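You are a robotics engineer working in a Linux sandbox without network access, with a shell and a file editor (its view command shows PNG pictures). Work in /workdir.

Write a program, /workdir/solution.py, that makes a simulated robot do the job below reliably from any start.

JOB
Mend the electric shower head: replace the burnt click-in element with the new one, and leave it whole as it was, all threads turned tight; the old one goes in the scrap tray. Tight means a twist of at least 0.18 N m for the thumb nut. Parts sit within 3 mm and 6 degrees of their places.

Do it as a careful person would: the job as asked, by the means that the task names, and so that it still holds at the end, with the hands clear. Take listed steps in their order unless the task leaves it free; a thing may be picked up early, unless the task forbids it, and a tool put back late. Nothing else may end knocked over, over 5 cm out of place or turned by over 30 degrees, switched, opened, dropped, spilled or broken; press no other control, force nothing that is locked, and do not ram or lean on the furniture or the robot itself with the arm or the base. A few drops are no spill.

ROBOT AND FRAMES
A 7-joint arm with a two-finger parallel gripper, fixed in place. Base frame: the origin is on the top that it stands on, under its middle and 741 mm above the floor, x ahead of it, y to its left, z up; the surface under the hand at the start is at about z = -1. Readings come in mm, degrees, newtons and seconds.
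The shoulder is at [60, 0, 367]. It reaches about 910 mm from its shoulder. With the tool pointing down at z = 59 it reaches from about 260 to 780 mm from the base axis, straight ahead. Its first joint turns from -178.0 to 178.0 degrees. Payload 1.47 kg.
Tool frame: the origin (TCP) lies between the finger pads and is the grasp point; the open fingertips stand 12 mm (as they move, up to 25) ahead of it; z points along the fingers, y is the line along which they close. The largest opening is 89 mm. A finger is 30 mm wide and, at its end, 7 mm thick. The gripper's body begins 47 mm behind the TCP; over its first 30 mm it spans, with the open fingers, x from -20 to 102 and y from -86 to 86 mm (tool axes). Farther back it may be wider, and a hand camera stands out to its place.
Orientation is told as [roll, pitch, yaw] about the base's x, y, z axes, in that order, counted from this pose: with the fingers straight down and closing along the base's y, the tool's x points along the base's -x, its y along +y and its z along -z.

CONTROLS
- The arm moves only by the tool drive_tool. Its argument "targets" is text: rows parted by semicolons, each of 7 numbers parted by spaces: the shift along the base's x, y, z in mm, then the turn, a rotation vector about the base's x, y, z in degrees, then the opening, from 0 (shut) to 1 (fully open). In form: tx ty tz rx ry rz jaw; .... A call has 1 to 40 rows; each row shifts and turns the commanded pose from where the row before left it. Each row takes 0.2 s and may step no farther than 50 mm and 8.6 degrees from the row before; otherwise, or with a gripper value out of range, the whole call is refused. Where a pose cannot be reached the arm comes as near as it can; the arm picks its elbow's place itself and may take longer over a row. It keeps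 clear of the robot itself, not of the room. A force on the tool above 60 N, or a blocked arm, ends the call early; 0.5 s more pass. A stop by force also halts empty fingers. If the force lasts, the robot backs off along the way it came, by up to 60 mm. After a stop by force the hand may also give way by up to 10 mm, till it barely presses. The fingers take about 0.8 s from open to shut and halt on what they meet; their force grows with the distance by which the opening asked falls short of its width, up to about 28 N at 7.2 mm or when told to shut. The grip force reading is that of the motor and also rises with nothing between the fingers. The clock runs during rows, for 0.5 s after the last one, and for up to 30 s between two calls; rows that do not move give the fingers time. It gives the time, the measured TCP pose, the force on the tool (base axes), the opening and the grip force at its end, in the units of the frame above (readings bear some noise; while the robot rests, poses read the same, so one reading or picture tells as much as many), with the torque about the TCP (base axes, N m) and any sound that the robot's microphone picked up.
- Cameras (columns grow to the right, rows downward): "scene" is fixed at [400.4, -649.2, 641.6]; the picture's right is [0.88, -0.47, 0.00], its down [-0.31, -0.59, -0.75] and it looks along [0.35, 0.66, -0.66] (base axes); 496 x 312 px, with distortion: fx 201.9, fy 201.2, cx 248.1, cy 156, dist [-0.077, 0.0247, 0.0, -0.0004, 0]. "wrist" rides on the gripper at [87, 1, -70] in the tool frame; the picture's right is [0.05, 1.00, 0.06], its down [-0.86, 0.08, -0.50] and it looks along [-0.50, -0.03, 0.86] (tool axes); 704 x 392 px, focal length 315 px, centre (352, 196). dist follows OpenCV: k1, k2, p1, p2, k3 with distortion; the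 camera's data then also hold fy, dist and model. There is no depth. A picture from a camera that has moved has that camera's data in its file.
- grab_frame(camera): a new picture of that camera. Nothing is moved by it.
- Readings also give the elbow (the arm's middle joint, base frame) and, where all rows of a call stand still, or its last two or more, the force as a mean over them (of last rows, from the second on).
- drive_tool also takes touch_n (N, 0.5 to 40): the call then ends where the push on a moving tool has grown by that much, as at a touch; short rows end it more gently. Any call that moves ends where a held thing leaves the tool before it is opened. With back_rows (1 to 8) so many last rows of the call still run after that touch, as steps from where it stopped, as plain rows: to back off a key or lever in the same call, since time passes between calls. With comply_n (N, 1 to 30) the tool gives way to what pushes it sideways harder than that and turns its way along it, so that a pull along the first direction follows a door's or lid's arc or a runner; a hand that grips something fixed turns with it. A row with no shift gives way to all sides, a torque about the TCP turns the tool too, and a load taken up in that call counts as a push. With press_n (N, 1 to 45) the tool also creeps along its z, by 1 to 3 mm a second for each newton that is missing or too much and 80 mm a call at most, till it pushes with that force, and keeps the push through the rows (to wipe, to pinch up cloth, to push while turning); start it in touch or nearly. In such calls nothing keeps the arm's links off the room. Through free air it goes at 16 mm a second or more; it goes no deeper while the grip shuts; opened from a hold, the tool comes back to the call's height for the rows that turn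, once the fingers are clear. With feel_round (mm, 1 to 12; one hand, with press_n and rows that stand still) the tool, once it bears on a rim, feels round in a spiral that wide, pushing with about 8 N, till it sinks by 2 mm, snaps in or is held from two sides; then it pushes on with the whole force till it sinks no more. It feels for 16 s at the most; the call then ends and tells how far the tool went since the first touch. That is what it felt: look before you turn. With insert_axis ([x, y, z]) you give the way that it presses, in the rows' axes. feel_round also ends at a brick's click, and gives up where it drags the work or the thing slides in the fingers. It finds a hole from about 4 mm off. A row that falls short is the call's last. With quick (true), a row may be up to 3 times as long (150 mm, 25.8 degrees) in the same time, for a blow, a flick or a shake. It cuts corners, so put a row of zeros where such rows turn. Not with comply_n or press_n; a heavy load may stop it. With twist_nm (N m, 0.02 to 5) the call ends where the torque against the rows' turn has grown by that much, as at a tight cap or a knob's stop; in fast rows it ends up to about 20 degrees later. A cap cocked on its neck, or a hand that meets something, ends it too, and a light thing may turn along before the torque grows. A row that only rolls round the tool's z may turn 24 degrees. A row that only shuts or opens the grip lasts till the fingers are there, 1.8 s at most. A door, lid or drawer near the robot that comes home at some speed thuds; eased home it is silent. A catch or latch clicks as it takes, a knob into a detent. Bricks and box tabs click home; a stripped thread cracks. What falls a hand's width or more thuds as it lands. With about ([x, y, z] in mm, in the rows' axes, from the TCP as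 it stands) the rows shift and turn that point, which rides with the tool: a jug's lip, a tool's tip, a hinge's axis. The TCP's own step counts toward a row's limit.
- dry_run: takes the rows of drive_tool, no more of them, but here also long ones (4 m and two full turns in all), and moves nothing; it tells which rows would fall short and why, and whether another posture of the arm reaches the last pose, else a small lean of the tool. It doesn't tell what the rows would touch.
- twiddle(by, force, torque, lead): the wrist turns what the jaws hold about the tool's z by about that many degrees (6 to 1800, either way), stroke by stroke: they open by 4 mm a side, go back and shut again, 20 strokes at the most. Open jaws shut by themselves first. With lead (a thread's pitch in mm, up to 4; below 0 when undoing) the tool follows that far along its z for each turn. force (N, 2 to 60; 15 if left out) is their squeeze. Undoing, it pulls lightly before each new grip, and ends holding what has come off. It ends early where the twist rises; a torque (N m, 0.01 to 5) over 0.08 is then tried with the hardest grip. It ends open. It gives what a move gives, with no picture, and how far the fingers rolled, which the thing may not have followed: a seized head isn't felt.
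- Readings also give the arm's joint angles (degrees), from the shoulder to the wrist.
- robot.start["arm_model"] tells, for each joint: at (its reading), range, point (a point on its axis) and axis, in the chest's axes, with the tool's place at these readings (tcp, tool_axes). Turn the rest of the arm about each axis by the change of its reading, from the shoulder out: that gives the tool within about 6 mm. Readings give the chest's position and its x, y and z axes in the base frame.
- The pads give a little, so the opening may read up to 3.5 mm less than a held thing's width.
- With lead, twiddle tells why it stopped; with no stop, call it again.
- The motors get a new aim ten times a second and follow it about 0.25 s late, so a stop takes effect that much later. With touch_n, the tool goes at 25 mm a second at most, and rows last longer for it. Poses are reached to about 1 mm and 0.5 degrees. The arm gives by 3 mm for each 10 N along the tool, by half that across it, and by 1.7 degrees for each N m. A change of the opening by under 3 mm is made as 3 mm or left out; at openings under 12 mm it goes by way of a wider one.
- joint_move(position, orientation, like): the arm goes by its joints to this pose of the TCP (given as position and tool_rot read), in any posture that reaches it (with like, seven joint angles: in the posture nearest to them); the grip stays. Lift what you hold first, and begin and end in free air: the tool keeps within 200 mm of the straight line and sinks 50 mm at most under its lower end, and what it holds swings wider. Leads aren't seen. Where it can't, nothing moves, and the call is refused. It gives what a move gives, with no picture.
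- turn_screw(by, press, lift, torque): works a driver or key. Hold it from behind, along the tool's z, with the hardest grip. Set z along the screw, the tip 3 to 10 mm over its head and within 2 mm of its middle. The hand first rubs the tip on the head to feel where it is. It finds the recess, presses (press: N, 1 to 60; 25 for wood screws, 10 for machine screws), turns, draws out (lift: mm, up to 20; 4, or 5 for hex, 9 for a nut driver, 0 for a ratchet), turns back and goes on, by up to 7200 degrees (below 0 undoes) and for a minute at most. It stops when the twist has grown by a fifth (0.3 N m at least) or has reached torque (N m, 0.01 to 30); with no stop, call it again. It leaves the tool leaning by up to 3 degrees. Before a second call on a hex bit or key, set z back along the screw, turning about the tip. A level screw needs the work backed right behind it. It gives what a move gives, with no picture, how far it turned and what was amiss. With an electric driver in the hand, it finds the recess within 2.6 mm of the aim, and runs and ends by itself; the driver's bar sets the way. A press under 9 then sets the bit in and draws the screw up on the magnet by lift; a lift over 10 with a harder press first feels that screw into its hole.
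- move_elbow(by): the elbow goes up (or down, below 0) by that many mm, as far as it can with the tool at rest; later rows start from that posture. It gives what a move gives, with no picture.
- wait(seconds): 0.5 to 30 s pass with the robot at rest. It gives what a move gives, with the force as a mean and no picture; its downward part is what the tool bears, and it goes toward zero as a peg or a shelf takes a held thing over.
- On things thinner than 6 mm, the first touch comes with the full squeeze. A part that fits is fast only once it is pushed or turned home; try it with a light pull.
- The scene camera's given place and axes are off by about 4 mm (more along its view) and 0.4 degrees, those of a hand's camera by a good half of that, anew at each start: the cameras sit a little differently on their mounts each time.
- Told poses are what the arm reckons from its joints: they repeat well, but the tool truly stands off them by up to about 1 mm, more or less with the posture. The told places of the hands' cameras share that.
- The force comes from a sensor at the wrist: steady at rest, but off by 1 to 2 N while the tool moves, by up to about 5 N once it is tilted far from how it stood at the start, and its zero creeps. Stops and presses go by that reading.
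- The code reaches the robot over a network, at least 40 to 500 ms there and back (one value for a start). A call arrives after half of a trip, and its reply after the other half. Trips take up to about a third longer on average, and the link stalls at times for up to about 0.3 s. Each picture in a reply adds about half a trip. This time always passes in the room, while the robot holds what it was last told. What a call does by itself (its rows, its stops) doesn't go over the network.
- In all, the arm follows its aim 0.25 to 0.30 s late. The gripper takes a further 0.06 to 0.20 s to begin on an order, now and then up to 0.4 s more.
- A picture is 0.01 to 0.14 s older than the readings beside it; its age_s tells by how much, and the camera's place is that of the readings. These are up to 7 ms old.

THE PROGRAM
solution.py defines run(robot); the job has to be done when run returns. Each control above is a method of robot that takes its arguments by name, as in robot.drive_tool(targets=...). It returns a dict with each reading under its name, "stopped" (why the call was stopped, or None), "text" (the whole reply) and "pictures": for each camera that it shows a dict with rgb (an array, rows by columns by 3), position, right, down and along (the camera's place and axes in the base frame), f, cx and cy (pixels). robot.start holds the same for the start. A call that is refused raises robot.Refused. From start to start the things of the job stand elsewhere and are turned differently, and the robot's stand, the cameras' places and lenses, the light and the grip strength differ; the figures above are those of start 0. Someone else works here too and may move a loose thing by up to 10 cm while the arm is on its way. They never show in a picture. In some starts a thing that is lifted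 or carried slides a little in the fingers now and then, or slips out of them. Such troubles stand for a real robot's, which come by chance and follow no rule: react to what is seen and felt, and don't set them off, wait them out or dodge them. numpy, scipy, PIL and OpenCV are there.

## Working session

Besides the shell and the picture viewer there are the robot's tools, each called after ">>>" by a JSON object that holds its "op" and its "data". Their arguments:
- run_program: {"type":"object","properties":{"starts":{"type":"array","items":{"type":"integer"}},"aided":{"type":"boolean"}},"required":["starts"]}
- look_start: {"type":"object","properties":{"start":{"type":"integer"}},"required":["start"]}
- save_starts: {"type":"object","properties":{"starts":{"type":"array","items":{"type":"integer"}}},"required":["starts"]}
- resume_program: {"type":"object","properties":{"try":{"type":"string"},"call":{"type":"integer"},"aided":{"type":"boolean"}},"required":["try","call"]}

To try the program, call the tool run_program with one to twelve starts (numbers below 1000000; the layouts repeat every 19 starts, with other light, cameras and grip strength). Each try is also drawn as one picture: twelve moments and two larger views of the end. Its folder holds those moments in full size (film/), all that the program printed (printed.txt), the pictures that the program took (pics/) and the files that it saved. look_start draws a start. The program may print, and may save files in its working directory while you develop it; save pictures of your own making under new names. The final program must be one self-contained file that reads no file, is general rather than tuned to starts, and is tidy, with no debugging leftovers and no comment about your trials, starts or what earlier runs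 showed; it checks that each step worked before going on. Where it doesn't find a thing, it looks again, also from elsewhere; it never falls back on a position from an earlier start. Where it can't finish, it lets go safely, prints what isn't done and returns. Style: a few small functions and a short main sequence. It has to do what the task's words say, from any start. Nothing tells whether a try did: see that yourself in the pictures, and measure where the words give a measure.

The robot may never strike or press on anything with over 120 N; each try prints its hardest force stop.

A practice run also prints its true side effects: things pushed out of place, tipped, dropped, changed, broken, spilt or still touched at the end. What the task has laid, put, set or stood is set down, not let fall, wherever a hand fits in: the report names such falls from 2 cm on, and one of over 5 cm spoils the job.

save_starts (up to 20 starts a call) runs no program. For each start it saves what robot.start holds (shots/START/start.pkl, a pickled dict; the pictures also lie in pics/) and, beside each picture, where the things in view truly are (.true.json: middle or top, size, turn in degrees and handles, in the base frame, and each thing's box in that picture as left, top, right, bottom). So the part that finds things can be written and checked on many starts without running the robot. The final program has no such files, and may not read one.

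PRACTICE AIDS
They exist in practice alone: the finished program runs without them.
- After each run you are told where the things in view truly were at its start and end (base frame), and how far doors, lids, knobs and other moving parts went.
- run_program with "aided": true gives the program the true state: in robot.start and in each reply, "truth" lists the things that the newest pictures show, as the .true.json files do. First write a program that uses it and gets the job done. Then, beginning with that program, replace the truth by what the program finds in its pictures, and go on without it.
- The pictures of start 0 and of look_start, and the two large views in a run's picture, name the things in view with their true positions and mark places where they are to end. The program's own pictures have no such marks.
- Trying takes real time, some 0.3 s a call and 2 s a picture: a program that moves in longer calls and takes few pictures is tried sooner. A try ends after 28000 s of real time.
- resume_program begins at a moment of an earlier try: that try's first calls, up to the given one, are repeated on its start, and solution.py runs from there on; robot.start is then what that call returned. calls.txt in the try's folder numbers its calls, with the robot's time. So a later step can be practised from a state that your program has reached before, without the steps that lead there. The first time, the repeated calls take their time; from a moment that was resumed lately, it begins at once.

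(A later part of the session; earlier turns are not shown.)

```bash
cd /workdir && cat dev/view.py dev/head.py dev/bench.py
```

```text
# ---------------------------------------------------------------- pictures

class View:
    """A picture of the hand camera, with the camera's place corrected by `mount`."""

    def __init__(self, picture, tool, opening, mount=np.zeros(6)):
        self.picture = picture
        self.log = np.log(np.asarray(picture["rgb"], np.float32) + 12)
        self.f, self.centre = picture["f"], np.array([picture["cx"], picture["cy"]])
        self.remount(mount)
        self.clear = np.ones(self.log.shape[:2], np.float32)
        for low, high in finger_boxes(opening):
            self.hide(tool[0] + box_corners(np.subtract(low, 1), np.add(high, 1)) @ tool[1].T)

    def remount(self, mount):
        told = np.column_stack([self.picture[k] for k in ("right", "down", "along")])
        self.eye = np.array(self.picture["position"]) + told @ mount[:3]
        self.axes = told @ turn(mount[3:6])

    def pixels(self, points):
        local = (points - self.eye) @ self.axes
        return self.centre + self.f * local[..., :2] / np.maximum(local[..., 2:], 1.0)

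    def points(self, pixels, z):
        flat = (np.asarray(pixels, float) - self.centre) / self.f
        rays = np.concatenate([flat, np.ones_like(flat[..., :1])], -1) @ self.axes.T
        return self.eye + rays * (z - self.eye[2]) / np.minimum(rays[..., 2:], -1e-3)

    def hide(self, corners):
        """Leaves a convex thing out of the picture."""
        if ((corners - self.eye) @ self.axes[:, 2]).max() > 5:
            cv2.fillConvexPoly(self.clear, cv2.convexHull(np.clip(self.pixels(corners), -30000, 30000).astype(np.int32)), 0)

    def sample(self, image, points):
        pixels = self.pixels(points).astype(np.float32)
        count = pixels[..., 0].size
        grid = np.resize(pixels, (count // 1024 + 1, 1024, 2))
        values = cv2.remap(image, grid, None, cv2.INTER_LINEAR).reshape(-1, *image.shape[2:])
        return values[:count].reshape(*pixels.shape[:-1], *image.shape[2:])

    def colours(self, points):
        """Log colours at these points; NaN where they are out of sight."""
        seen = self.sample(self.clear, points) > 0.99
        return np.where(seen[..., None], self.sample(self.log, points), np.nan)

    def dots(self, size):
        """Pixels of the small dark spots of about that width (pixels)."""
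        grey, sigma = self.log.mean(2), max(0.35 * size, 0.9)
        dark = blur(grey, 2 * sigma) - blur(grey, sigma)
        peak = (dark == ndimage.maximum_filter(dark, 5)) & (dark > 0.03)
        y, x = np.add(np.nonzero(peak[1:-1, 1:-1]), 1)
        xx = dark[y, x + 1] + dark[y, x - 1] - 2 * dark[y, x]
        yy = dark[y + 1, x] + dark[y - 1, x] - 2 * dark[y, x]
        xy = (dark[y + 1, x + 1] + dark[y - 1, x - 1] - dark[y + 1, x - 1] - dark[y - 1, x + 1]) / 4
        is_round = xx * yy - xy ** 2 > 0.17 * (xx + yy) ** 2
        x, y, xx, yy = x[is_round], y[is_round], xx[is_round], yy[is_round]
        return np.column_stack([x - (dark[y, x + 1] - dark[y, x - 1]) / (2 * xx),
                                y - (dark[y + 1, x] - dark[y - 1, x]) / (2 * yy)])


def finger_boxes(opening):
    """Boxes (low corner, high corner) round the two fingers and their links, in the tool frame."""
    half, tip = opening / 2, tip_length(opening)
    boxes = [((-15, half, tip - 12), (15, half + 7, tip)),
             ((-16, half, tip - 42), (16, half + 12, tip - 12)),
             ((-17, half + 1, -50), (17, half + 30, tip - 42)),
             ((-20, half + 8, -77), (20, half + 42, -47))]
    return boxes + [((a[0], -b[1], a[2]), (b[0], -a[1], b[2])) for a, b in boxes]


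def box_corners(low, high):
    return np.array(list(product(*zip(low, high))), float)


def blur(image, sigma):
    return cv2.GaussianBlur(image, (0, 0), sigma)


def tint(log):
    """Red over green and green over blue: the colour without its brightness."""
    return log[..., :2] - log[..., 1:]


def plane(centre, reach, step):
    """A level square of points round `centre`, indexed by x and then y."""
    span = np.arange(-reach, reach + step / 2, step)
    return centre + np.stack(np.meshgrid(span, span, [0.0], indexing="ij"), -1)[:, :, 0]


# ---------------------------------------------------------------- the shower head

# Sizes are nominal and get multiplied by the measured scale; heights count from the top of the plate's knob.
NUT_ANGLES, NUT_RADIUS = (-90, 30, 150), 89.7
SPRAY_HOLES = np.vstack([radius * level(np.arange(count) * 360 / count) + z * UP for count, radius, z in
                         ((30, 43.63, -19.16), (24, 33.96, -16.89), (18, 24.27, -14.61), (6, 8.7, 0.0))])


def spot_head(view):
    """Rough (centre, yaw, scale) from the rings of spray holes and the dark nuts round them, or None."""
    grid = plane(view.points(view.centre, 115.0), 500, 1.0)
    spots = view.points(hole_spots(view, grid[500, 500]), 115.0) - grid[0, 0]
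    dots = np.histogram2d(spots[:, 0], spots[:, 1], [np.arange(1002) - 0.5] * 2)[0].astype(np.float32)
    radius = np.linalg.norm(plane(np.zeros(3), 70, 1.0), axis=-1)
    best = (0, None, None)
    for scale in np.arange(0.9, 1.24, 0.025):
        rings = np.cos(np.pi * (radius / scale - 24.27) / 4.84) * (abs(radius / scale - 33.96) < 14.5)
        votes = cv2.filter2D(dots, -1, rings)
        best = max(best, (votes.max(), grid.reshape(-1, 3)[votes.argmax()], scale), key=lambda b: b[0])
    votes, centre, scale = best
    LOG("spot_head", votes)
    if votes < 33:
        return None
    yaws = np.arange(120.0)
    nuts = centre + scale * NUT_RADIUS * level(yaws[:, None] + NUT_ANGLES)
    grey = view.colours(nuts[:, :, None, None] + plane(np.zeros(3), 9, 3.0)).max(-1).reshape(120, -1)
    grey = np.where(np.isnan(grey), np.nanmedian(grey), grey)
    return centre + 17 * UP, yaws[grey.mean(1).argmin()], scale


def spray_holes(centre, yaw, scale):
    return centre + scale * SPRAY_HOLES @ turn(yaw * UP).T


def hole_spots(view, centre):
    return view.dots(3 * view.f / np.linalg.norm(view.eye - centre))


def vote_shift(view, spots, holes, reach):
    """(votes, level shift) that lays the most holes on dark spots."""
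    shifts = (view.points(spots[None], holes[:, None, 2:]) - holes[:, None]).reshape(-1, 3)
    edges = np.arange(-reach, reach + 0.1, 0.5)
    votes = blur(np.histogram2d(shifts[:, 0], shifts[:, 1], [edges, edges])[0], 1.2) * 9
    i, j = np.unravel_index(votes.argmax(), votes.shape)
    return votes[i, j], np.array([edges[i] + 0.25, edges[j] + 0.25, 0.0])


def pair_holes(view, spots, holes, within):
    gaps, nearest = cKDTree(spots).query(view.pixels(holes))
    return gaps < within, spots[nearest[gaps < within]]


def fit_head(views, centre, yaw, scale):
    """Fits the plate's pose and scale and the camera's mounting error to the spray holes in all views."""
    spots = [hole_spots(view, centre) for view in views]
    pairs = []
    for view, seen in zip(views, spots):
        guesses = [spray_holes(centre, yaw + a, scale * k) for a in np.arange(-4, 4.1) for k in np.arange(0.9, 1.1, 0.015)]
        (_, shift), holes = max(((vote_shift(view, seen, holes, 30), holes) for holes in guesses), key=lambda g: g[0][0])
        pairs.append(pair_holes(view, seen, holes + shift, 2.5))

    def misses(q):
        out = [q[5:8] / 10, q[8:] / 1.0]
        for view, (used, pixels) in zip(views, pairs):
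            view.remount(q[5:])
            out.append((view.pixels(spray_holes(q[:3], q[3], q[4])[used]) - pixels).ravel())
        return np.concatenate(out)

    q = np.r_[centre, yaw, scale, np.zeros(6)]
    for _ in range(3):
        q = optimize.least_squares(misses, q, loss="soft_l1", f_scale=0.4, x_scale="jac").x
        spread = misses(q).std()
        pairs = [pair_holes(view, seen, spray_holes(q[:3], q[3], q[4]), 1.5) for view, seen in zip(views, spots)]
    LOG("fit_head", q, [int(used.sum()) for used, _ in pairs], spread)
    if spread > 0.6 or sum(used.sum() > 35 for used, _ in pairs) < len(views) - 1:
        return None
    return q[:3], q[3], q[4], q[5:]


def pipe_yaw(view, white, centre, yaw, scale):
    """Of the plate's three like yaws, the one whose y axis runs along the white water pipe."""
    def unlike_plate(trial):
        pipe = centre + scale * (np.outer([72, 76, 80, 112, 116, 120], level(trial + 90)) - 76 * UP)
        return np.nanmean(np.linalg.norm(tint(view.colours(pipe)) - white, axis=-1))
    return wrap(min((yaw, yaw + 120, yaw + 240), key=unlike_plate))


class Head:
    """The shower head's frame: the origin is the top of the plate's knob, y runs along the pipe."""

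    def __init__(self, centre, yaw, scale, white=None):
        self.centre, self.yaw, self.scale, self.white = centre, yaw, scale, white
        self.axes = turn(yaw * UP)

    def point(self, x=0.0, y=0.0, z=0.0):
        return self.centre + self.scale * self.axes @ [x, y, z]


def measure_head(hand, centre, yaw, scale):
    """Views the plate from all round, which also calibrates the camera. None if it is not the plate."""
    views = []
    for distance, pitch, twist, aside in ((300, 26, 0, 0), (170, 0, 0, 95), (170, 0, 0, -95), (165, -15, 0, 0),
                                          (140, 0, 100, 0), (140, 0, -100, 0)):
        place, axes = hand.viewpoint(centre, distance, pitch, twist)
        hand.go(at(place + aside * axes[:, 1], max(place[2], centre[2] + 55)), axes)
        views.append(hand.view("cal"))
    fit = fit_head(views, centre, yaw, scale)
    if fit is None:
        return None
    centre, yaw, scale, hand.mount = fit
    white = np.nanmedian(tint(views[0].colours(centre + 13 * scale * level(np.arange(0, 360, 10)))), 0)
    return Head(centre, pipe_yaw(views[0], white, centre, yaw, scale), scale, white)


def find_head(hand):
    """Looks round from high up, with the hand kept near the robot, till the head is seen."""
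    first = heading(hand.place - SHOULDER)
    for pitch, side in product((28, 42, 18), (-1, -2, 0, -3, 1, -4, 2)):
        around = SHOULDER + 410 * level(first + np.copysign(24, first) * side)
        pose = at(around, 410), hand.viewpoint(around, 0, pitch)[1]
        if abs(hand.joints[6]) > 60 and hand.place[2] > 280:
            hand.jump(*pose)
        else:
            hand.go(at(hand.aim, max(hand.aim[2], 340)))
            hand.go(*pose)
        rough = spot_head(hand.view("search"))
        if rough is not None:
            hand.go(*hand.overhead(rough[0], 340))
            rough = spot_head(hand.view("confirm"))
        head = None if rough is None else measure_head(hand, *rough)
        if head:
            return head
    raise Trouble("the shower head was not found")


# ---------------------------------------------------------------- the bench

# Places to look down on, in the head's axes; the first four show all of the bench that is needed.
STATIONS = ((-230, 90), (-130, -230), (130, -230), (230, 90), (0, -130), (130, 0), (-130, 0), (380, -100), (-380, -100))
FRONT_EDGE, WALL = -385, 380
ROBOT_STAND = (np.array([0.0, 44.0, 0.0]), np.eye(3), [140, 176, 102], 0)


def ramp(value, zero, one):
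    return np.clip((value - zero) / (one - zero), 0, 1)


def gaps(points, solid):
    """Distances to a solid: (middle, axes, half sizes, rounding) of an upright box with rounded sides."""
    middle, axes, half, rounding = solid
    out = np.maximum(abs((points - middle) @ axes) - half, 0)
    return np.hypot(np.maximum(np.hypot(out[..., 0], out[..., 1]) - rounding, 0), out[..., 2])


class Bench:
    """The bench top round the head: its colour, its bare places and what stands on it."""

    def __init__(self, head):
        self.head, self.parts = head, []
        self.top = head.point(z=-108.5)[2] - 24
        self.fixture = self.fixture_solids(head.scale)
        arc = at(SHOULDER, self.top) + 520 * level(heading(head.centre - SHOULDER) + np.arange(-50, 51))
        self.clearing = arc[abs(self.local(arc)[:, 1] + 240).argmin()]

    def point(self, x, y, z=0.0):
        return at(self.head.centre, self.top) + self.head.axes @ [x, y, z]

    def local(self, points):
        return (points - self.point(0, 0)) @ self.head.axes

    def fixture_solids(self, s):
        """The head with its ears, pipe and base plate, and the slotted block beside it."""
        axes, height = self.head.axes, self.head.centre[2] - self.top
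        ears = [(self.head.point(*(70 * level(a) - 36 * UP)), axes @ turn(a * UP), [19 * s, 0, 26 * s], 15 * s) for a in NUT_ANGLES]
        return ears + [(self.point(0, 30), axes, [60, 90, 18], 15), (self.point(220, 50), axes, np.multiply([29, 24, 15], s), 0),
                       (self.point(0, 95), axes, [30, 45, 70 * s], 0), (self.point(0, 0), axes, [0, 0, height], 18 * s),
                       (self.point(0, 0), axes, [0, 0, height - 20 * s], 62 * s), ROBOT_STAND]

    def survey(self, hand):
        """Learns the top's colour, where it is bare, and where the leaflet's slope begins."""
        views = []
        for station in STATIONS[:4]:
            hand.go(*hand.overhead(self.point(*station), 430), FULL_OPENING)
            views.append(hand.view("survey"))
        flat = plane(np.zeros(3), 600, 5.0)
        self.grid = self.point(0, 0) + flat @ self.head.axes.T
        colours = np.array([view.colours(self.grid) for view in views])
        front = (abs(flat[..., 0]) < 200) & (abs(flat[..., 1] + 250) < 100)
        self.wood = np.nanmedian(tint(colours[:, front]), (0, 1)) - self.head.white
        bare = (self.likeness(colours, "wood") > 0.5).any(0) & (flat[..., 1] > FRONT_EDGE)
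        paper = ndimage.binary_opening(~bare & (flat[..., 1] > 135), np.ones((1, 9))) | (flat[..., 1] > WALL - 50)
        self.slope_foot = flat[:, 0, 0], ndimage.minimum_filter(flat[0, paper.argmax(1), 1], 7) - 5
        self.room = 5.0 * ndimage.distance_transform_edt(ndimage.median_filter(bare, 5))
        return views

    def covers(self, points):
        x, y, _ = np.moveaxis(self.local(points), -1, 0)
        return (y > FRONT_EDGE) & (y < np.interp(x, *self.slope_foot) + 15) & (np.hypot(points[..., 0], points[..., 1]) > 150)

    def likeness(self, log, colour):
        """How much each log colour looks like the named one, from 0 to 1."""
        tints = tint(log) - self.head.white
        red, yellow, woody = tints[..., 0], tints[..., 1], tints @ self.wood / (self.wood @ self.wood)
        usual_red = np.median(np.r_[self.wood[0], red[abs(red - self.wood[0]) < 0.1]])
        return {"wood": ramp(woody, 0.4, 0.7) * ramp(red - usual_red, 0.3, 0.1),
                "red": ramp(red - usual_red, 0.06, 0.19),
                "green": ramp(red, 0.0, -0.3) * ramp(yellow, -0.2, 0.0),
                "blue": ramp(yellow, -0.05, -0.3),
                "grey": ramp(woody, 0.8, 0.5) * ramp(abs(red), 0.4, 0.25) * ramp(yellow, -0.35, -0.2)}[colour].astype(np.float32)

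    def hide_others(self, view, part):
        """Leaves out of the picture the known things that could be taken for this part."""
        solids = [other.solid() for other in self.parts if other is not part] + self.fixture[:-1] * (part.colour == "grey")
        for middle, axes, half, rounding in solids:
            corners = box_corners(np.negative(half), half)[:, None] + rounding * level(np.arange(0, 360, 30))
            view.hide(middle + corners.reshape(-1, 3) @ axes.T)
        return view

    def clearance(self, points, but=None):
        """Distances from these points to the nearest thing that stands on the bench or behind it."""
        x, y, z = np.moveaxis(self.local(points), -1, 0)
        slope = np.maximum(0.34 * z - 0.94 * (y - np.interp(x, *self.slope_foot)), z - 300)
        solids = self.fixture + [part.solid() for part in self.parts if part is not but]
        return np.min([slope, WALL - y] + [gaps(points, solid) for solid in solids], 0)
```

```bash
cd /workdir && cat dev/parts.py dev/plan.py
```

```text
# ---------------------------------------------------------------- loose parts

LYING = turn([0, 94.5, 0])


def rod(radius, low, high, upper_radius=None):
    circle = level(np.arange(0, 360, 15))
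    return np.vstack([radius * circle + low * UP, (upper_radius or radius) * circle + high * UP])


def plate_ear(angle):
    return np.array([[x, side * y, z] for x, y in ((54, 22), (96, 11), (103, 5)) for side in (-1, 1) for z in (0, 4)]) @ turn(angle * UP).T


ELEMENT = [rod(7, 0, 7), rod(14, 7, 11), rod(11.6, 11, 39), rod(11.6, 39, 42), rod(4, 42, 50)]
PLATE = [*map(plate_ear, NUT_ANGLES), rod(61, 0, 8), rod(61, 8, 21, 47), rod(17, 21, 40)]
# Colour, convex pieces, width at the grip, height of the fingertips on it, height of its foot in the head, depth of its fit.
KINDS = {"thumb nut": ("grey", [rod(6.5, 0, 8), rod(12.4, 8, 20.4)], 25, 6, -35.3, 9),
         "spray plate": ("grey", PLATE, 34, 29, -40, 14),
         "restrictor": ("red", [rod(4, 0, 10), rod(15, 10, 18)], 30, 11.5, -38.3, 9),
         "strainer": ("green", [rod(40, 0, 3), rod(17.5, 3, 12)], 36, 5, -41, 12),
         "chamber": ("grey", [rod(27, 0, 59), rod(11, 59, 70)], 54, 43, -99.8, 56),
         "spacer": ("blue", [rod(19, 0, 10)], 38, 2.2, -56.8, 9),
         "burnt element": ("grey", ELEMENT, 23.2, 17, -98.8, 8),
         "new element": ("red", ELEMENT, 23.2, 17, -98.8, 8)}


class Part:
    """A loose thing: its shape about its middle, and where it was last known to be."""

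    def __init__(self, name, head, offset=(0.0, 0.0)):
        self.name, self.scale = name, head.scale
        self.colour, pieces, width, hold, foot, depth = KINDS[name]
        self.set_shape([head.scale * piece for piece in pieces])
        self.shares = (0.6, 1, 0.2, 1, 1) if name == "new element" else self.shares
        self.width, self.depth = width * head.scale, depth * head.scale
        self.grip_height = hold * head.scale - self.half + tip_length(self.width)
        self.seat = head.point(*offset, foot) + self.half * UP
        self.middle, self.frame, self.park, self.below = self.seat, head.axes, None, 0.0

    def set_shape(self, pieces):
        points = np.vstack(pieces)
        self.half, self.radius = points[:, 2].max() / 2, np.hypot(points[:, 0], points[:, 1]).max()
        self.pieces, self.shares = [piece - self.half * UP for piece in pieces], [1] * len(pieces)

    upright = property(lambda self: self.frame[2, 2] > 0.7)

    def solid(self):
        half, radius = (self.half, self.radius) if self.upright else (self.radius, self.half)
        return self.middle - self.below / 2 * UP, np.eye(3), [0, 0, half + self.below / 2], radius

    def stances(self):
        """The ways it may rest: (height of its middle, frames)."""
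        yaws = range(-60, 60, 6) if self.name == "spray plate" else [0]
        standing = self.half + self.below, [turn(yaw * UP) @ (self.frame if self.upright else np.eye(3)) for yaw in yaws]
        lying = 12.9 * self.scale, [turn(yaw * UP) @ LYING for yaw in range(0, 360, 12)]
        return [standing, lying] if "element" in self.name else [standing]


class Tray(Part):
    def __init__(self):
        self.name, self.colour, self.middle, self.frame = "scrap tray", "red", None, np.eye(3)
        self.set_shape([np.array([[a * x, b * y, z] for x, y, z in ((54, 45, 0), (57, 47, 29)) for a in (-1, 1) for b in (-1, 1)])])

    def solid(self):
        return self.middle, self.frame, [52, 42, self.half + 2], 10

    def stances(self):
        return [(self.half, [turn(yaw * UP) for yaw in range(0, 180, 9)])]


def silhouette(part, middle, frame, eye, size, cell):
    """The part as it looks from `eye` against the level plane through its middle, and a window round it."""
    image = np.zeros((6 * size + 3,) * 2, np.float32)
    eye_height = (eye - middle) @ frame[:, 2]
    for piece, share in sorted(zip(part.pieces, part.shares), key=lambda p: -abs(p[0][:, 2].mean() - eye_height)):
        rays = middle + piece @ frame.T - eye
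        flat = eye - middle + rays * (middle[2] - eye[2]) / rays[:, 2:]
        corners = np.round((3 * flat[:, 1::-1] / cell + 3 * size + 1) * 16).astype(np.int32)
        cv2.fillConvexPoly(image, cv2.convexHull(np.ascontiguousarray(corners)), share, shift=4)
    shape = blur(cv2.resize(image, None, fx=1 / 3, fy=1 / 3, interpolation=cv2.INTER_AREA), 0.7)
    return shape, (ndimage.distance_transform_edt(shape < 0.1) * cell < 6).astype(np.float32)


def match(bench, part, views, middle, frames, reach, cell):
    """For each frame the (score, middle, frame) at which the part's outline best covers its colour in the views."""
    size = int((part.radius + 1.6 * part.half + 8) / cell)
    grid = plane(middle, (round(reach / cell) + size) * cell, cell)
    maps = [bench.likeness(view.colours(grid), part.colour) * bench.covers(grid) for view in views]
    maps = [(np.nan_to_num(like), np.where(np.isnan(like), 0.25, 1).astype(np.float32)) for like in maps]
    places, fits = grid[size:-size, size:-size].reshape(-1, 3), []
    vacant = bench.clearance(places, part) > 0 if reach > 20 else 1
    for frame in frames:
        common = total = 0
        for view, (like, seen) in zip(views, maps):
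            shape, window = silhouette(part, middle, frame, view.eye, size, cell)
            common = common + cv2.matchTemplate(like, shape, cv2.TM_CCORR)
            total = total + cv2.matchTemplate(like ** 2, window, cv2.TM_CCORR) + cv2.matchTemplate(seen, shape ** 2, cv2.TM_CCORR)
        score = (2 * common / total).ravel() * vacant
        fits.append((score.max(), places[score.argmax()], frame))
    return sorted(fits, key=lambda fit: -fit[0])


def sight(bench, part, views, near, reach):
    """The best (score, middle, frame) of the part at rest within `reach` of a place."""
    fits = []
    for height, frames in part.stances():
        cell = max(part.radius, 20) / 40
        for _, middle, frame in match(bench, part, views, at(near, bench.top + height), frames, reach, 2.5 * cell)[:4]:
            turned = [turn(yaw * UP) @ frame for yaw in (np.arange(-5, 5.1) if len(frames) > 1 else [0])]
            fits.append(match(bench, part, views, middle, turned, 8 * cell, min(cell, 1.0))[0])
    return max(fits, key=lambda fit: fit[0])


def look_at(hand, bench, part, target):
    """A picture of that place, from as near and as straight above as the things round it allow."""
    def cost(further, pitch, twist):
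        place, axes = hand.viewpoint(target, distance + further, pitch, twist)
        ray = target + np.outer(range(50, 200, 15), unit(place + axes @ hand.eye - target))
        hidden = ramp(bench.clearance(ray, part).min(), 28, 0)
        return further / 70 + strain(place, axes) + abs(twist) / 100 + abs(pitch - 10) / 30 + 5 * hidden, place, axes

    distance = 130 + 1.9 * part.radius
    options = product((0, 50, 100, 170, 260), (-25, -8, 10, 26, 40, 55), (0, -50, 50, -100, 100))
    for total, place, axes in sorted((cost(*option) for option in options), key=lambda c: c[0]):
        if total < np.inf and min(room_at(bench, place, axes, FULL_OPENING, hand.held, hand.load())) > 20:
            travel(hand, bench, place, axes, None if hand.held else FULL_OPENING)
            break
    return bench.hide_others(hand.view("look " + part.name), part)


def guesses(hand, bench, part):
    """Places where the part may be: where it was last known, then whatever looks like it from high up."""
    if part.middle is not None:
        yield part.middle
    for station in STATIONS:
        travel(hand, bench, *hand.overhead(bench.point(*station), 430), None if hand.held else FULL_OPENING)
        view = bench.hide_others(hand.view("wide " + part.name), part)
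        score, middle, _ = sight(bench, part, [view], view.points(view.centre, bench.top), 300)
        LOG("wide", part.name, score, middle)
        if score > 0.5:
            yield middle


def locate(hand, bench, part):
    """Finds how the part rests on the bench."""
    for near in guesses(hand, bench, part):
        for _ in range(3):
            view = look_at(hand, bench, part, near)
            score, middle, frame = sight(bench, part, [view], near, 16)
            SEEN(part, score, middle, frame)
            if score > 0.62 and apart(middle, near) < 14:
                part.middle, part.frame = middle, frame
                return
            score, near, _ = sight(bench, part, [view], near, 130)
            if score < 0.45:
                break
    raise Trouble(f"the {part.name} was not found")


# ---------------------------------------------------------------- planning

def box_balls(low, high, step, radius=0.0):
    spans = [np.linspace(a + radius, b - radius, int(np.ceil((b - a - 2 * radius) / step)) + 1) for a, b in zip(low, high)]
    return np.array([[*point, radius] for point in product(*spans)])


@lru_cache
def hand_balls(opening):
    """Balls (centre, radius) that fill the fingers, the gripper's body, the camera and the wrist, in the tool frame."""
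    fingers = [box_balls(*box, *size) for box, size in zip(finger_boxes(opening), ((6, 0), (8, 2), (14, 4), (16, 4)) * 2)]
    body = [((-24, -56, -135), (30, 56, -45)), ((-58, -28, -135), (0, 28, -74)), ((20, -35, -115), (108, 35, -50))]
    return np.vstack(fingers + [box_balls(*box, 16, 10) for box in body] + [[[0, 0, z, 42] for z in range(-150, -260, -20)]])


def balls_at(place, axes, opening, load=np.zeros((0, 4))):
    """The hand, its load and the near end of the forearm as balls in the base frame."""
    balls = np.vstack([hand_balls(round(opening)), load])
    wrist = place - 247 * axes[:, 2]
    hinge = unit(np.cross(axes[:, 2], at(wrist - SHOULDER, 0)))
    joint = wrist + 76 * np.cross(axes[:, 2], hinge)
    forearm = [joint + a * hinge + b * unit(SHOULDER + 50 * UP - joint) for a, b in product((-40, 0, 40), (0, 45, 90, 135))]
    return np.vstack([place + balls[:, :3] @ axes.T, forearm]), np.r_[balls[:, 3], [45] * 12]


def room_at(bench, place, axes, opening, but=None, load=np.zeros((0, 4))):
    """How far the hand is from the things on the bench, and from its top."""
    centres, radii = balls_at(place, axes, opening, load)
    return (bench.clearance(centres, but) - radii).min(), (centres[:, 2] - radii).min() - bench.top


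def strain(place, axes):
    """How awkward a pose is for the arm; infinite where it is out of reach."""
    wrist = place - 247 * axes[:, 2] - SHOULDER
    along = wrist @ axes[:, 2]
    stretch = np.hypot(along, np.sqrt(wrist @ wrist - along ** 2) - 76)
    inner = np.hypot(wrist[0], wrist[1])
    twist, *lean = to_polar(place, axes)[3:]
    twist, lean = abs(twist) / 120, np.linalg.norm(lean) / 60
    if stretch > 648 or inner < 205 or twist > 1.15:
        return np.inf
    return twist ** 2 + lean ** 2 + 4 * (twist * lean) ** 2 + ramp(stretch, 590, 640) + ramp(inner, 270, 200)


def effort(bench, part, place, axes, opening, way=UP):
    """The cost of coming in to this pose from the direction `way`; infinite where it can't be done."""
    cost = max(strain(place, axes), strain(place + 45 * way, axes))
    for offset in (0 * way, 22 * way, 45 * way, 45 * way + 35 * UP, 45 * way + 70 * UP):
        if cost < np.inf:
            room, height = room_at(bench, place + offset, axes, opening, part)
            cost += np.inf if room < 1 or height < 0.5 else 4 / room * (1 if offset.any() else 2)
    return cost


def tip_depth(axes, width):
    """How far the lowest corner of the fingertips is under the TCP."""
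    return 15 * abs(axes[2, 0]) - tip_length(width) * axes[2, 2]


def upright_grips(part):
    """Grips (penalty, place, axes, width, opening) on a standing part; a leaning hand is only for moving it to a better place."""
    for twist, lean in product(range(-90, 91, 30), (0, -20, 20, 40, 55)):
        axes = turn(lean * level(easy_yaw(part.middle) + twist + 90)) @ downward(easy_yaw(part.middle) + twist)
        pinch = part.middle + (part.grip_height - tip_length(part.width) + 11) * UP
        yield (8 if lean else 0), pinch - (tip_length(part.width) - 11) * axes[:, 2], axes, part.width, part.width + 18


def coil_grips(part, top):
    """Grips across a lying element's coil, clear of its flange. From a lean of 60 degrees it can be stood up."""
    pin = heading(part.frame[:, 2])
    for turned, lean, aside in product((0, 180), np.arange(-45, 61, 7.5), (0, -5, 5, -8, 8)):
        axes = turn(lean * level(pin + 90)) @ downward(pin + turned)
        place = part.middle + np.interp(lean, [-30, 0, 30], [2, 5, 15]) * level(pin) + aside * level(pin + 90)
        if lean < 50 or abs(wrap(pin + turned - easy_yaw(place))) < 20:
            penalty = (3 if lean < 60 else 0) + (aside / 6) ** 2
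            yield penalty, at(place, top + 2 + tip_depth(axes, part.width)), axes, part.width, part.width + 18


def end_grips(part, top):
    """Grips on a lying element from end to end or from corner to corner, for where its sides are out of reach."""
    points = np.vstack(part.pieces) @ part.frame.T
    for turned, slant in product((90, -90), range(-55, 56, 11)):
        yaw = heading(part.frame[:, 2]) + turned + slant
        across = points @ level(yaw + 90)
        width, ends = np.ptp(across), [points[across > across.max() - 1].mean(0), points[across < across.min() + 1].mean(0)]
        for lean, aside in product(range(-50, 51, 5), (0, -6, 6, -11, 11)):
            axes = turn(lean * level(yaw + 90)) @ downward(yaw)
            pinch = part.middle + at(np.mean(ends, 0), 0) - aside * axes[:, 0]
            depth = (top + 2 + tip_depth(axes, width) - pinch[2]) / -axes[2, 2]
            spread = abs(at(ends[0] - ends[1], 0) @ axes) / 2
            margin = min(tip_length(width) - depth - spread[2], 15 - abs(aside) - spread[0])
            if margin > 3:
                yield 4 + abs(slant) / 12 + 8 / margin, pinch - depth * axes[:, 2], axes, width, width + 9


def best_grip(bench, part):
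    """The easiest Grip on the part where it now rests."""
    grips = upright_grips(part) if part.upright else [*coil_grips(part, bench.top), *end_grips(part, bench.top)]
    best = np.inf, None
    for penalty, place, axes, width, opening in sorted(grips, key=lambda g: g[0] + strain(*g[1:3])):
        for extra, way in ((0, UP), (0.5, -axes[:, 2])):
            if penalty + extra + strain(place, axes) < best[0]:
                cost = penalty + extra + effort(bench, part, place, axes, opening, way)
                best = min(best, (cost, Grip(place, axes, width, opening, way)), key=lambda b: b[0])
    LOG("grip cost", part.name, best[0])
    if best[1] is None:
        raise Trouble(f"the {part.name} lies where the hand can't get at it")
    return best[1]


def share_out_bench(bench, parts):
    """Gives each part a bare place near the head, with room for the hand round it."""
    radius = np.hypot(*np.moveaxis(bench.grid - SHOULDER, -1, 0)[:2])
    low = np.minimum(bench.room, bench.clearance(bench.grid + 10 * UP))
    high = bench.clearance(bench.grid + 110 * UP)
    for part in parts:
        distance = np.linalg.norm(bench.grid - part.seat + 50 * bench.head.axes[:, 1], axis=-1)
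        farthest = 490 if "element" in part.name else 640
        spare = np.min([low - max(part.radius + 15, part.width / 2 + 38), high - 112, radius - 275, farthest - radius], 0)
        part.park = bench.grid.reshape(-1, 3)[(20 * np.minimum(spare, 0) + np.minimum(spare, 15) * 2 - distance).argmax()]
        if spare.max() < -12:
            raise Trouble(f"there is no room on the bench for the {part.name}")
        away = np.linalg.norm(bench.grid - part.park, axis=-1) - part.radius
        low = np.minimum(low, away - max(0, 35 - part.radius))
        high = np.minimum(high, away) if part.name in ("chamber", "strainer") else high


def best_drop(hand, bench, rests):
    """Of these (penalty, middle, frame) for the held part, the tool pose for the easiest."""
    best = np.inf, None
    poses = [(penalty, hand.pose_for(middle, frame)) for penalty, middle, frame in rests]
    for penalty, pose in sorted(poses, key=lambda p: p[0] + strain(*p[1])):
        if penalty + strain(*pose) < best[0]:
            best = min(best, (penalty + effort(bench, hand.held, *pose, hand.width + 16), pose), key=lambda b: b[0])
    LOG("drop cost", hand.held.name, best[0])
    if best[1] is None:
        raise Trouble(f"there is no way to put the {hand.held.name} down")
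    return best[1]


def rests_for(bench, part):
    """Standing at its own place; or else, for an element, lying in the open with its pin to the robot."""
    for yaw in range(0, 360, 15):
        yield 0, part.park + part.half * UP, turn(yaw * UP)
    if "element" in part.name:
        for yaw in range(-180, 180, 10):
            yield 6 + abs(yaw) / 25, bench.clearing + 12.9 * part.scale * UP, turn((easy_yaw(bench.clearing) + yaw) * UP) @ LYING


def legs(start, end):
    """Poses that split a way into pieces short enough for joint moves."""
    change = to_polar(*end) - to_polar(*start)
    return arc(start, end, 1 + int(max(abs(change[0]) / 70, np.linalg.norm(change[4:]) / 45)))


def joint_path(hand, start, end):
    """The poses that the tool passes in those joint moves."""
    joints = hand.arm.posture(*start, like=hand.joints)
    for leg in legs(start, end):
        for joints in np.linspace(joints, hand.arm.posture(*leg), 16):
            yield hand.arm.pose(joints)


def travel(hand, bench, place, axes, opening=None):
    """Goes up, across and down, by the lowest way that clears everything. An empty hand crosses by its joints."""
    def clear(poses):
        return all(min(room_at(bench, *pose, widest, hand.held, hand.load())) > (14 if hand.held else 24) for pose in poses)

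    widest = max(hand.width, opening or 0)
    for z in np.arange(min(hand.aim[2], place[2], 400), 420, 12):
        start, end = (at(hand.aim, max(z, hand.aim[2])), hand.aim_axes), (at(place, max(z, place[2])), axes)
        if clear([start] + arc(start, end, 24)) and (hand.held or clear(joint_path(hand, start, end))):
            break
    if z > hand.aim[2] + 1:
        hand.go(*start)
    if hand.held:
        hand.go(*end)
    for leg in [] if hand.held else legs(start, end):
        hand.jump(*leg)
    if np.linalg.norm(hand.aim - place) > 1 or opening not in (None, hand.opening):
        hand.go(place, axes, opening)
```

```bash
cd /workdir && cat dev/job.py dev/dbg.py
```

```text
# ---------------------------------------------------------------- picking up and putting down

def square_grip(part, middle, twist=0.0):
    """The grip from straight above on a standing part."""
    return Grip(middle + part.grip_height * UP, downward(easy_yaw(middle) + twist), part.width, part.width + 16, UP)


def close_on(hand, part, grip):
    """Comes in the last bit and grips; backs off if the fingers don't find the part as expected."""
    hand.line(grip.place, 5, touch_n=4)
    if np.linalg.norm(hand.place - grip.place) < 3.5:
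        hand.grip(0)
        if part.width - 4 < hand.width < grip.width + 3.2:
            return hand.take(part)
        hand.grip(grip.opening)
    hand.line(grip.place + 45 * grip.way)
    raise Missed(f"the {part.name} was not gripped")


def pick_up(hand, bench, part, grip):
    travel(hand, bench, grip.place + 45 * grip.way, grip.axes, grip.opening)
    score, middle, _ = match(bench, part, [bench.hide_others(hand.view("hover " + part.name), part)], part.middle, [part.frame], 8, 1.0)[0]
    SEEN(part, score, middle, part.frame)
    if score < 0.4 or apart(middle, part.middle) > 5:
        raise Missed(f"the {part.name} has moved")
    close_on(hand, part, grip)
    hand.line(grip.place + 45 * grip.way, 10)


def set_down(hand, bench, place, axes, levels=(0.0,)):
    """Lowers the held part till it rests, which is at one of `levels` above `place`, and lets go."""
    part, last = hand.held, np.inf
    travel(hand, bench, place + (max(levels) + 16) * UP, axes)
    while hand.line(at(hand.aim, place[2] - 8), 1.5, touch_n=1.5):
        height = hand.place[2] - place[2]
        part.below = min(levels, key=lambda z: abs(height - z))
        if abs(height - part.below) < 2 or last - height < 1.2:
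            break
        last = height
    LOG("set down", part.name, hand.place[2] - place[2])
    hand.release()
    hand.rise(45)
    SHOT(hand, "parked", part)
    if part not in bench.parts:
        bench.parts.append(part)


def park(hand, bench, levels=None):
    part = hand.held
    set_down(hand, bench, *best_drop(hand, bench, rests_for(bench, part)), levels or [part.below])


def stand_up(hand, bench, part):
    """Moves the part till it stands where it can be gripped from straight above; returns that grip."""
    for _ in range(10):
        try:
            locate(hand, bench, part)
            grip = best_grip(bench, part)
            if part.upright and grip.axes[2, 2] < -0.999:
                return grip
            pick_up(hand, bench, part, grip)
            park(hand, bench)
        except Missed as miss:
            LOG("MISSED", miss)
            hand.release()
    raise Trouble(f"the {part.name} could not be stood up")


def bring(hand, bench, part, step):
    """Fetches the part and does `step` with it; if that fails, takes it anew."""
    for attempt in range(6):
        try:
            pick_up(hand, bench, part, stand_up(hand, bench, part))
            step(hand, bench, part, attempt)
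            return bench.parts.remove(part)
        except Missed as miss:
            LOG("MISSED", miss)
            if hand.held and hand.width > part.width - 4:
                park(hand, bench)
            hand.release()
    raise Trouble(f"the {part.name} would not go in")


# ---------------------------------------------------------------- the nuts

def stroke(hand, sense, **options):
    """Turns the nut by two thirds of a turn, following its thread; a sense of 1 undoes it."""
    return hand.drive([hand.still(0)] + [[0, 0, sense / 15, 0, 0, 24 * sense, 0]] * 10, **options)


def wind_back(hand, place, twist):
    """Lets go of the nut and turns the open hand to this twist."""
    opening = hand.width + 11
    hand.drive([[0, 0, hand.place[2] - hand.aim[2], 0, 0, 0, hand.opening], hand.still(opening)])
    angle = twist - to_polar(hand.aim, hand.aim_axes)[3]
    count = int(abs(angle) / 23.9) + 1
    hand.drive([[0, 0, 0, 0, 0, angle / count, opening]] * count)
    hand.go(place, downward(easy_yaw(place) + twist))


def lifts_off(hand):
    """Whether the held part follows a light pull."""
    z = hand.place[2]
    hand.line(at(hand.aim, z + 2.5))
    if hand.place[2] > z + 1.5:
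        hand.rise(7, 2, touch_n=5)
    return hand.place[2] > z + 6


def unscrew(hand, bench, nut):
    grip = square_grip(nut, nut.seat + UP, -120)
    travel(hand, bench, grip.place + 25 * UP, grip.axes, grip.opening)
    close_on(hand, nut, grip)
    for count in range(1, 18):
        stroke(hand, 1)
        if count > 3 and lifts_off(hand):
            return park(hand, bench)
        wind_back(hand, grip.place + min(count * 2 / 3, 6) * UP, -120)
    raise Trouble("a thumb nut does not come off")


def screw_on(hand, bench, nut, attempt):
    """Starts the nut on its stud and runs it down till it is snug."""
    axes = downward(easy_yaw(nut.seat) + 120)
    home = nut.seat - axes @ hand.hold[0]
    lower_into(hand, bench, nut, home + 6 * nut.scale * UP, axes, 3, attempt)
    for count in range(1, 20):
        snug = stroke(hand, -1, twist_nm=0.12, **({"press_n": 3} if count < 3 else {}))
        if count == 3 and lifts_off(hand):
            raise Missed("the thumb nut did not take its thread")
        if snug and count > 5 and to_polar(hand.place, hand.axes)[3] > 50:
            break
        wind_back(hand, home + max(6 - count * 2 / 3, 0) * UP, 120)
    else:
        raise Trouble("a thumb nut does not run down")
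    hand.release()
    hand.rise(45)
    SHOT(hand, "snug", nut)


def tighten(hand, bench, nut):
    """Turns till the wrist feels well over the twist asked for, as far as the pads can give that."""
    grip = square_grip(nut, nut.seat - UP, 40)
    travel(hand, bench, grip.place + 25 * UP, grip.axes, grip.opening)
    for twist in (0.32, 0.32, 0.25, 0.2):
        close_on(hand, nut, grip)
        tight = hand.drive([[0, 0, 0, 0, 0, -2, 0]] * 40, twist_nm=twist)
        wind_back(hand, grip.place, 40)
        if tight:
            hand.release(4)
            hand.rise(45)
            return SHOT(hand, "tight", nut)
    raise Trouble("a thumb nut does not come tight")


# ---------------------------------------------------------------- the parts inside

def lift_out(hand, bench, part, stack):
    """Takes the top part out and parks it. Parts of the `stack` under it may stick and come along."""
    grip = square_grip(part, part.seat)
    travel(hand, bench, grip.place + 28 * UP, grip.axes, grip.opening)
    SHOT(hand, "inside", part)
    close_on(hand, part, grip)
    foot = part.seat[2] - part.half
    levels = [0.0] + [foot - other.seat[2] + other.half for other in stack if other.name == "chamber"]
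    part.below = max(levels)
    if hand.rise(part.depth + 4, 3, touch_n=35):
        raise Trouble(f"the {part.name} does not come out")
    hand.rise(part.below, 8)
    park(hand, bench, levels)


def open_head(hand, bench, stack):
    """Takes the stack of parts out from the top; returns those that were parked."""
    parked, stack = [], list(stack)
    while stack:
        part = stack.pop(0)
        lift_out(hand, bench, part, stack)
        parked.append(part)
        if part.below:
            stack = stack[-1:]
    return parked


def lower_into(hand, bench, part, place, axes, depth, attempt):
    """Brings the held part down to `place`, giving way sideways for the last `depth` mm and feeling round if it sits up."""
    travel(hand, bench, place + (depth + 18) * UP, axes)
    SHOT(hand, "over", part)
    hand.line(place + (depth + 3) * UP, 3, touch_n=4)
    hand.line(place - 3 * UP, 2, touch_n=4, comply_n=1.5)
    if hand.place[2] > place[2] + 1.8:
        hand.drive([hand.still()] * 2, press_n=8, feel_round=4)
    LOG("seated", part.name, hand.place[2] - place[2])
    if hand.place[2] > place[2] + 1.8:
        hand.line(at(hand.aim, place[2] + depth + 18), 5)
        raise Missed(f"the {part.name} does not go down")


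def put_back(hand, bench, part, attempt):
    place, axes = hand.pose_for(part.seat, bench.head.axes)
    lower_into(hand, bench, part, place, downward(heading(-axes[:, 0])), max(part.depth, part.below), attempt)
    hand.drive([hand.still()] * 3, press_n=6)
    hand.ease()
    hand.release()
    hand.rise(45)
    SHOT(hand, "seated", part)


def scrap(hand, bench, element, tray):
    """Pulls the burnt element out of its socket and stands it in the tray."""
    grip = square_grip(element, element.seat)
    travel(hand, bench, grip.place + 40 * UP, grip.axes, grip.opening)
    close_on(hand, element, grip)
    for _ in range(8):
        hand.rise(2.5)
        if hand.place[2] > grip.place[2] + 4:
            break
    else:
        raise Trouble("the burnt element does not come out")
    locate(hand, bench, tray)
    spot = tray.middle + np.clip(225 - apart(tray.middle, SHOULDER), 0, 18) * unit(at(tray.middle - SHOULDER, 0))
    axes = downward(easy_yaw(spot) + wrap(heading(tray.frame[:, 1]) - easy_yaw(spot), 180))
    set_down(hand, bench, at(spot, bench.top + 4 + element.half) - axes @ hand.hold[0], axes)


def click_in(hand, bench, element, attempt):
    """Turns the new element on its socket till the plug drops into the slot, and presses it home."""
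    axes = downward(easy_yaw(element.seat) - 100)
    home = element.seat - axes @ hand.hold[0]
    travel(hand, bench, home + 25 * UP, axes)
    SHOT(hand, "over", element)
    hand.line(home, 1.5, touch_n=2)
    hand.heard = ""
    for _ in range(10):
        if hand.place[2] > home[2] + 3.5 and to_polar(hand.place, hand.axes)[3] < 90:
            hand.drive([[0, 0, 0, 0, 0, 1.5, 0]] * 26, press_n=5, twist_nm=0.05)
    for force in (10, 15, 20, 26, 32, 38, 44):
        if hand.place[2] < home[2] + 3.5 and "snap" not in hand.heard:
            hand.drive([hand.still()] * 5, press_n=force)
    hand.ease()
    if "snap" not in hand.heard:
        hand.rise(25, 5)
        raise Missed("the new element did not click in")
    hand.release()
    hand.rise(45)
    SHOT(hand, "seated", element)


# ---------------------------------------------------------------- the job

def size_up(hand):
    """Finds the head, feels its height, and maps the bench with the tray and the new element on it."""
    head = find_head(hand)
    hand.go(head.centre + 45 * UP, downward(easy_yaw(head.centre)), 0)
    hand.grip(0)
    if not hand.rise(-28, 1, touch_n=2) or abs(hand.place[2] - tip_length(0) - head.centre[2]) > 4:
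        raise Trouble("the shower head is not where it was seen")
    head.centre[2] = hand.place[2] - tip_length(0)
    hand.rise(180, 40)
    bench = Bench(head)
    KEEP(head, hand)
    views, tray, new = bench.survey(hand), Tray(), Part("new element", head)
    for part in tray, new:
        fits = [sight(bench, part, [bench.hide_others(view, part)], view.points(view.centre, bench.top), 300) for view in views]
        _, part.middle, part.frame = max(fits, key=lambda fit: fit[0])
        locate(hand, bench, part)
        bench.parts.append(part)
    return bench, tray, new


@safely
def run(robot):
    hand = Hand(robot)
    bench, tray, new = size_up(hand)
    nuts = [Part("thumb nut", bench.head, NUT_RADIUS * level(angle)[:2]) for angle in NUT_ANGLES]
    stack = [Part(name, bench.head) for name in ("spray plate", "restrictor", "strainer", "chamber", "spacer")]
    share_out_bench(bench, sorted(stack + nuts + [new], key=lambda part: -part.radius - part.half))
    STEP("stand", hand)
    stand_up(hand, bench, new)
    if apart(new.middle, new.park) > 25:
        pick_up(hand, bench, new, best_grip(bench, new))
        park(hand, bench)
    for nut in nuts:
        STEP("unscrew", hand)
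        unscrew(hand, bench, nut)
    STEP("open", hand)
    parked = open_head(hand, bench, stack)
    STEP("scrap", hand)
    scrap(hand, bench, Part("burnt element", bench.head), tray)
    STEP("click", hand)
    bring(hand, bench, new, click_in)
    for part in reversed(parked):
        STEP("back " + part.name, hand)
        bring(hand, bench, part, put_back)
    for nut in nuts:
        STEP("screw", hand)
        bring(hand, bench, nut, screw_on)
    for nut in nuts:
        STEP("tighten", hand)
        tighten(hand, bench, nut)
    travel(hand, bench, *hand.overhead(bench.head.centre, 300), FULL_OPENING)
    STEP("DONE", hand)

import pickle, sys, time as _time
np.set_printoptions(suppress=True,precision=2,linewidth=170)
sys.stdout=open('log.txt','w',1)
def LOG(*a): print(*[round(float(v),2) if isinstance(v,(float,np.floating)) else v for v in a])
NPIC=[0]; LAST=[None]; UNTIL=None
def MOVED(h,rows,o):
    r=h.now; q=to_polar(h.place,h.axes); st=r['stopped'] or ''
    for k,v in (('force on the tool changed','TOUCH'),('torque grew','TWIST'),('it sank','SANK')):
        if k in st: st=v+st[14:17]
    print('  m t',r['time'],'n',len(rows),','.join('%s=%s'%(k[:5],v) for k,v in o.items()),'p',*r['position'],'d',*(h.place-h.aim).round(1),'tw %.0f ln %.0f'%(q[3],np.hypot(*q[4:])),'F',*r['wrist_force'],'Tz',r['wrist_torque'][2],'w',r['width'],'j',*map(round,r['joint angles']),st[:200] or (r['text'][r['text'].index('out of reach'):][:130].replace(chr(10),' ') if 'out of reach' in r['text'] else ''),r.get('heard',''))
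def SAVE(h,r,tag,mount=None):
    p=dict(r['pictures']['wrist']); p['tool']=(h.place,h.axes); p['width']=h.width; p['truth']=LAST[0]=r.get('truth'); p['mount']=np.zeros(6) if mount is None else mount; p['hold']=h.hold if h.held else None
    NPIC[0]+=1
    pickle.dump(p,open('v%03d_%s.pkl'%(NPIC[0],tag.replace(' ','_')),'wb'))
def TRUE(part,near):
    ts=[t for t in LAST[0] or [] if part.name.split()[0] in t['name'] and 'centre' in t]
    return min(ts,key=lambda t:apart(t['centre'],near)) if ts else None
def SEEN(part,score,middle,frame):
    t=TRUE(part,middle)
    print('SEEN',NPIC[0],part.name,'%.2f'%score,middle,'up' if frame[2,2]>.7 else 'pin %.0f'%heading(frame[:,2]),'from last %.1f'%apart(middle,part.middle),*(('err',middle-t['centre'],'yaw',t['yaw'],'tilt',t['tilt']) if t else ()))
def SHOT(h,tag,part):
    h.view(tag+' '+part.name); m=h.place+h.axes@h.hold[0] if h.held else part.seat if tag in('seated','tight','snug') else part.middle; t=TRUE(part,m)
    print('SHOT',NPIC[0],tag,part.name,*(('true-thought',t['centre']-m,'yaw',t['yaw'],'tilt',t['tilt']) if t else ()))
def KEEP(H,h): pickle.dump((H.centre,H.yaw,H.scale,h.mount),open('head.pkl','wb')); print('HEAD',H.centre,H.yaw,H.scale)
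def STEP(name,h):
    print('STEP',name,h.now['time'])
    if name==UNTIL: raise KeyError('until')
def safely(f):
    def g(robot):
        try: f(robot)
        except Exception:
            import traceback; traceback.print_exc(file=sys.stdout)
    return g
```

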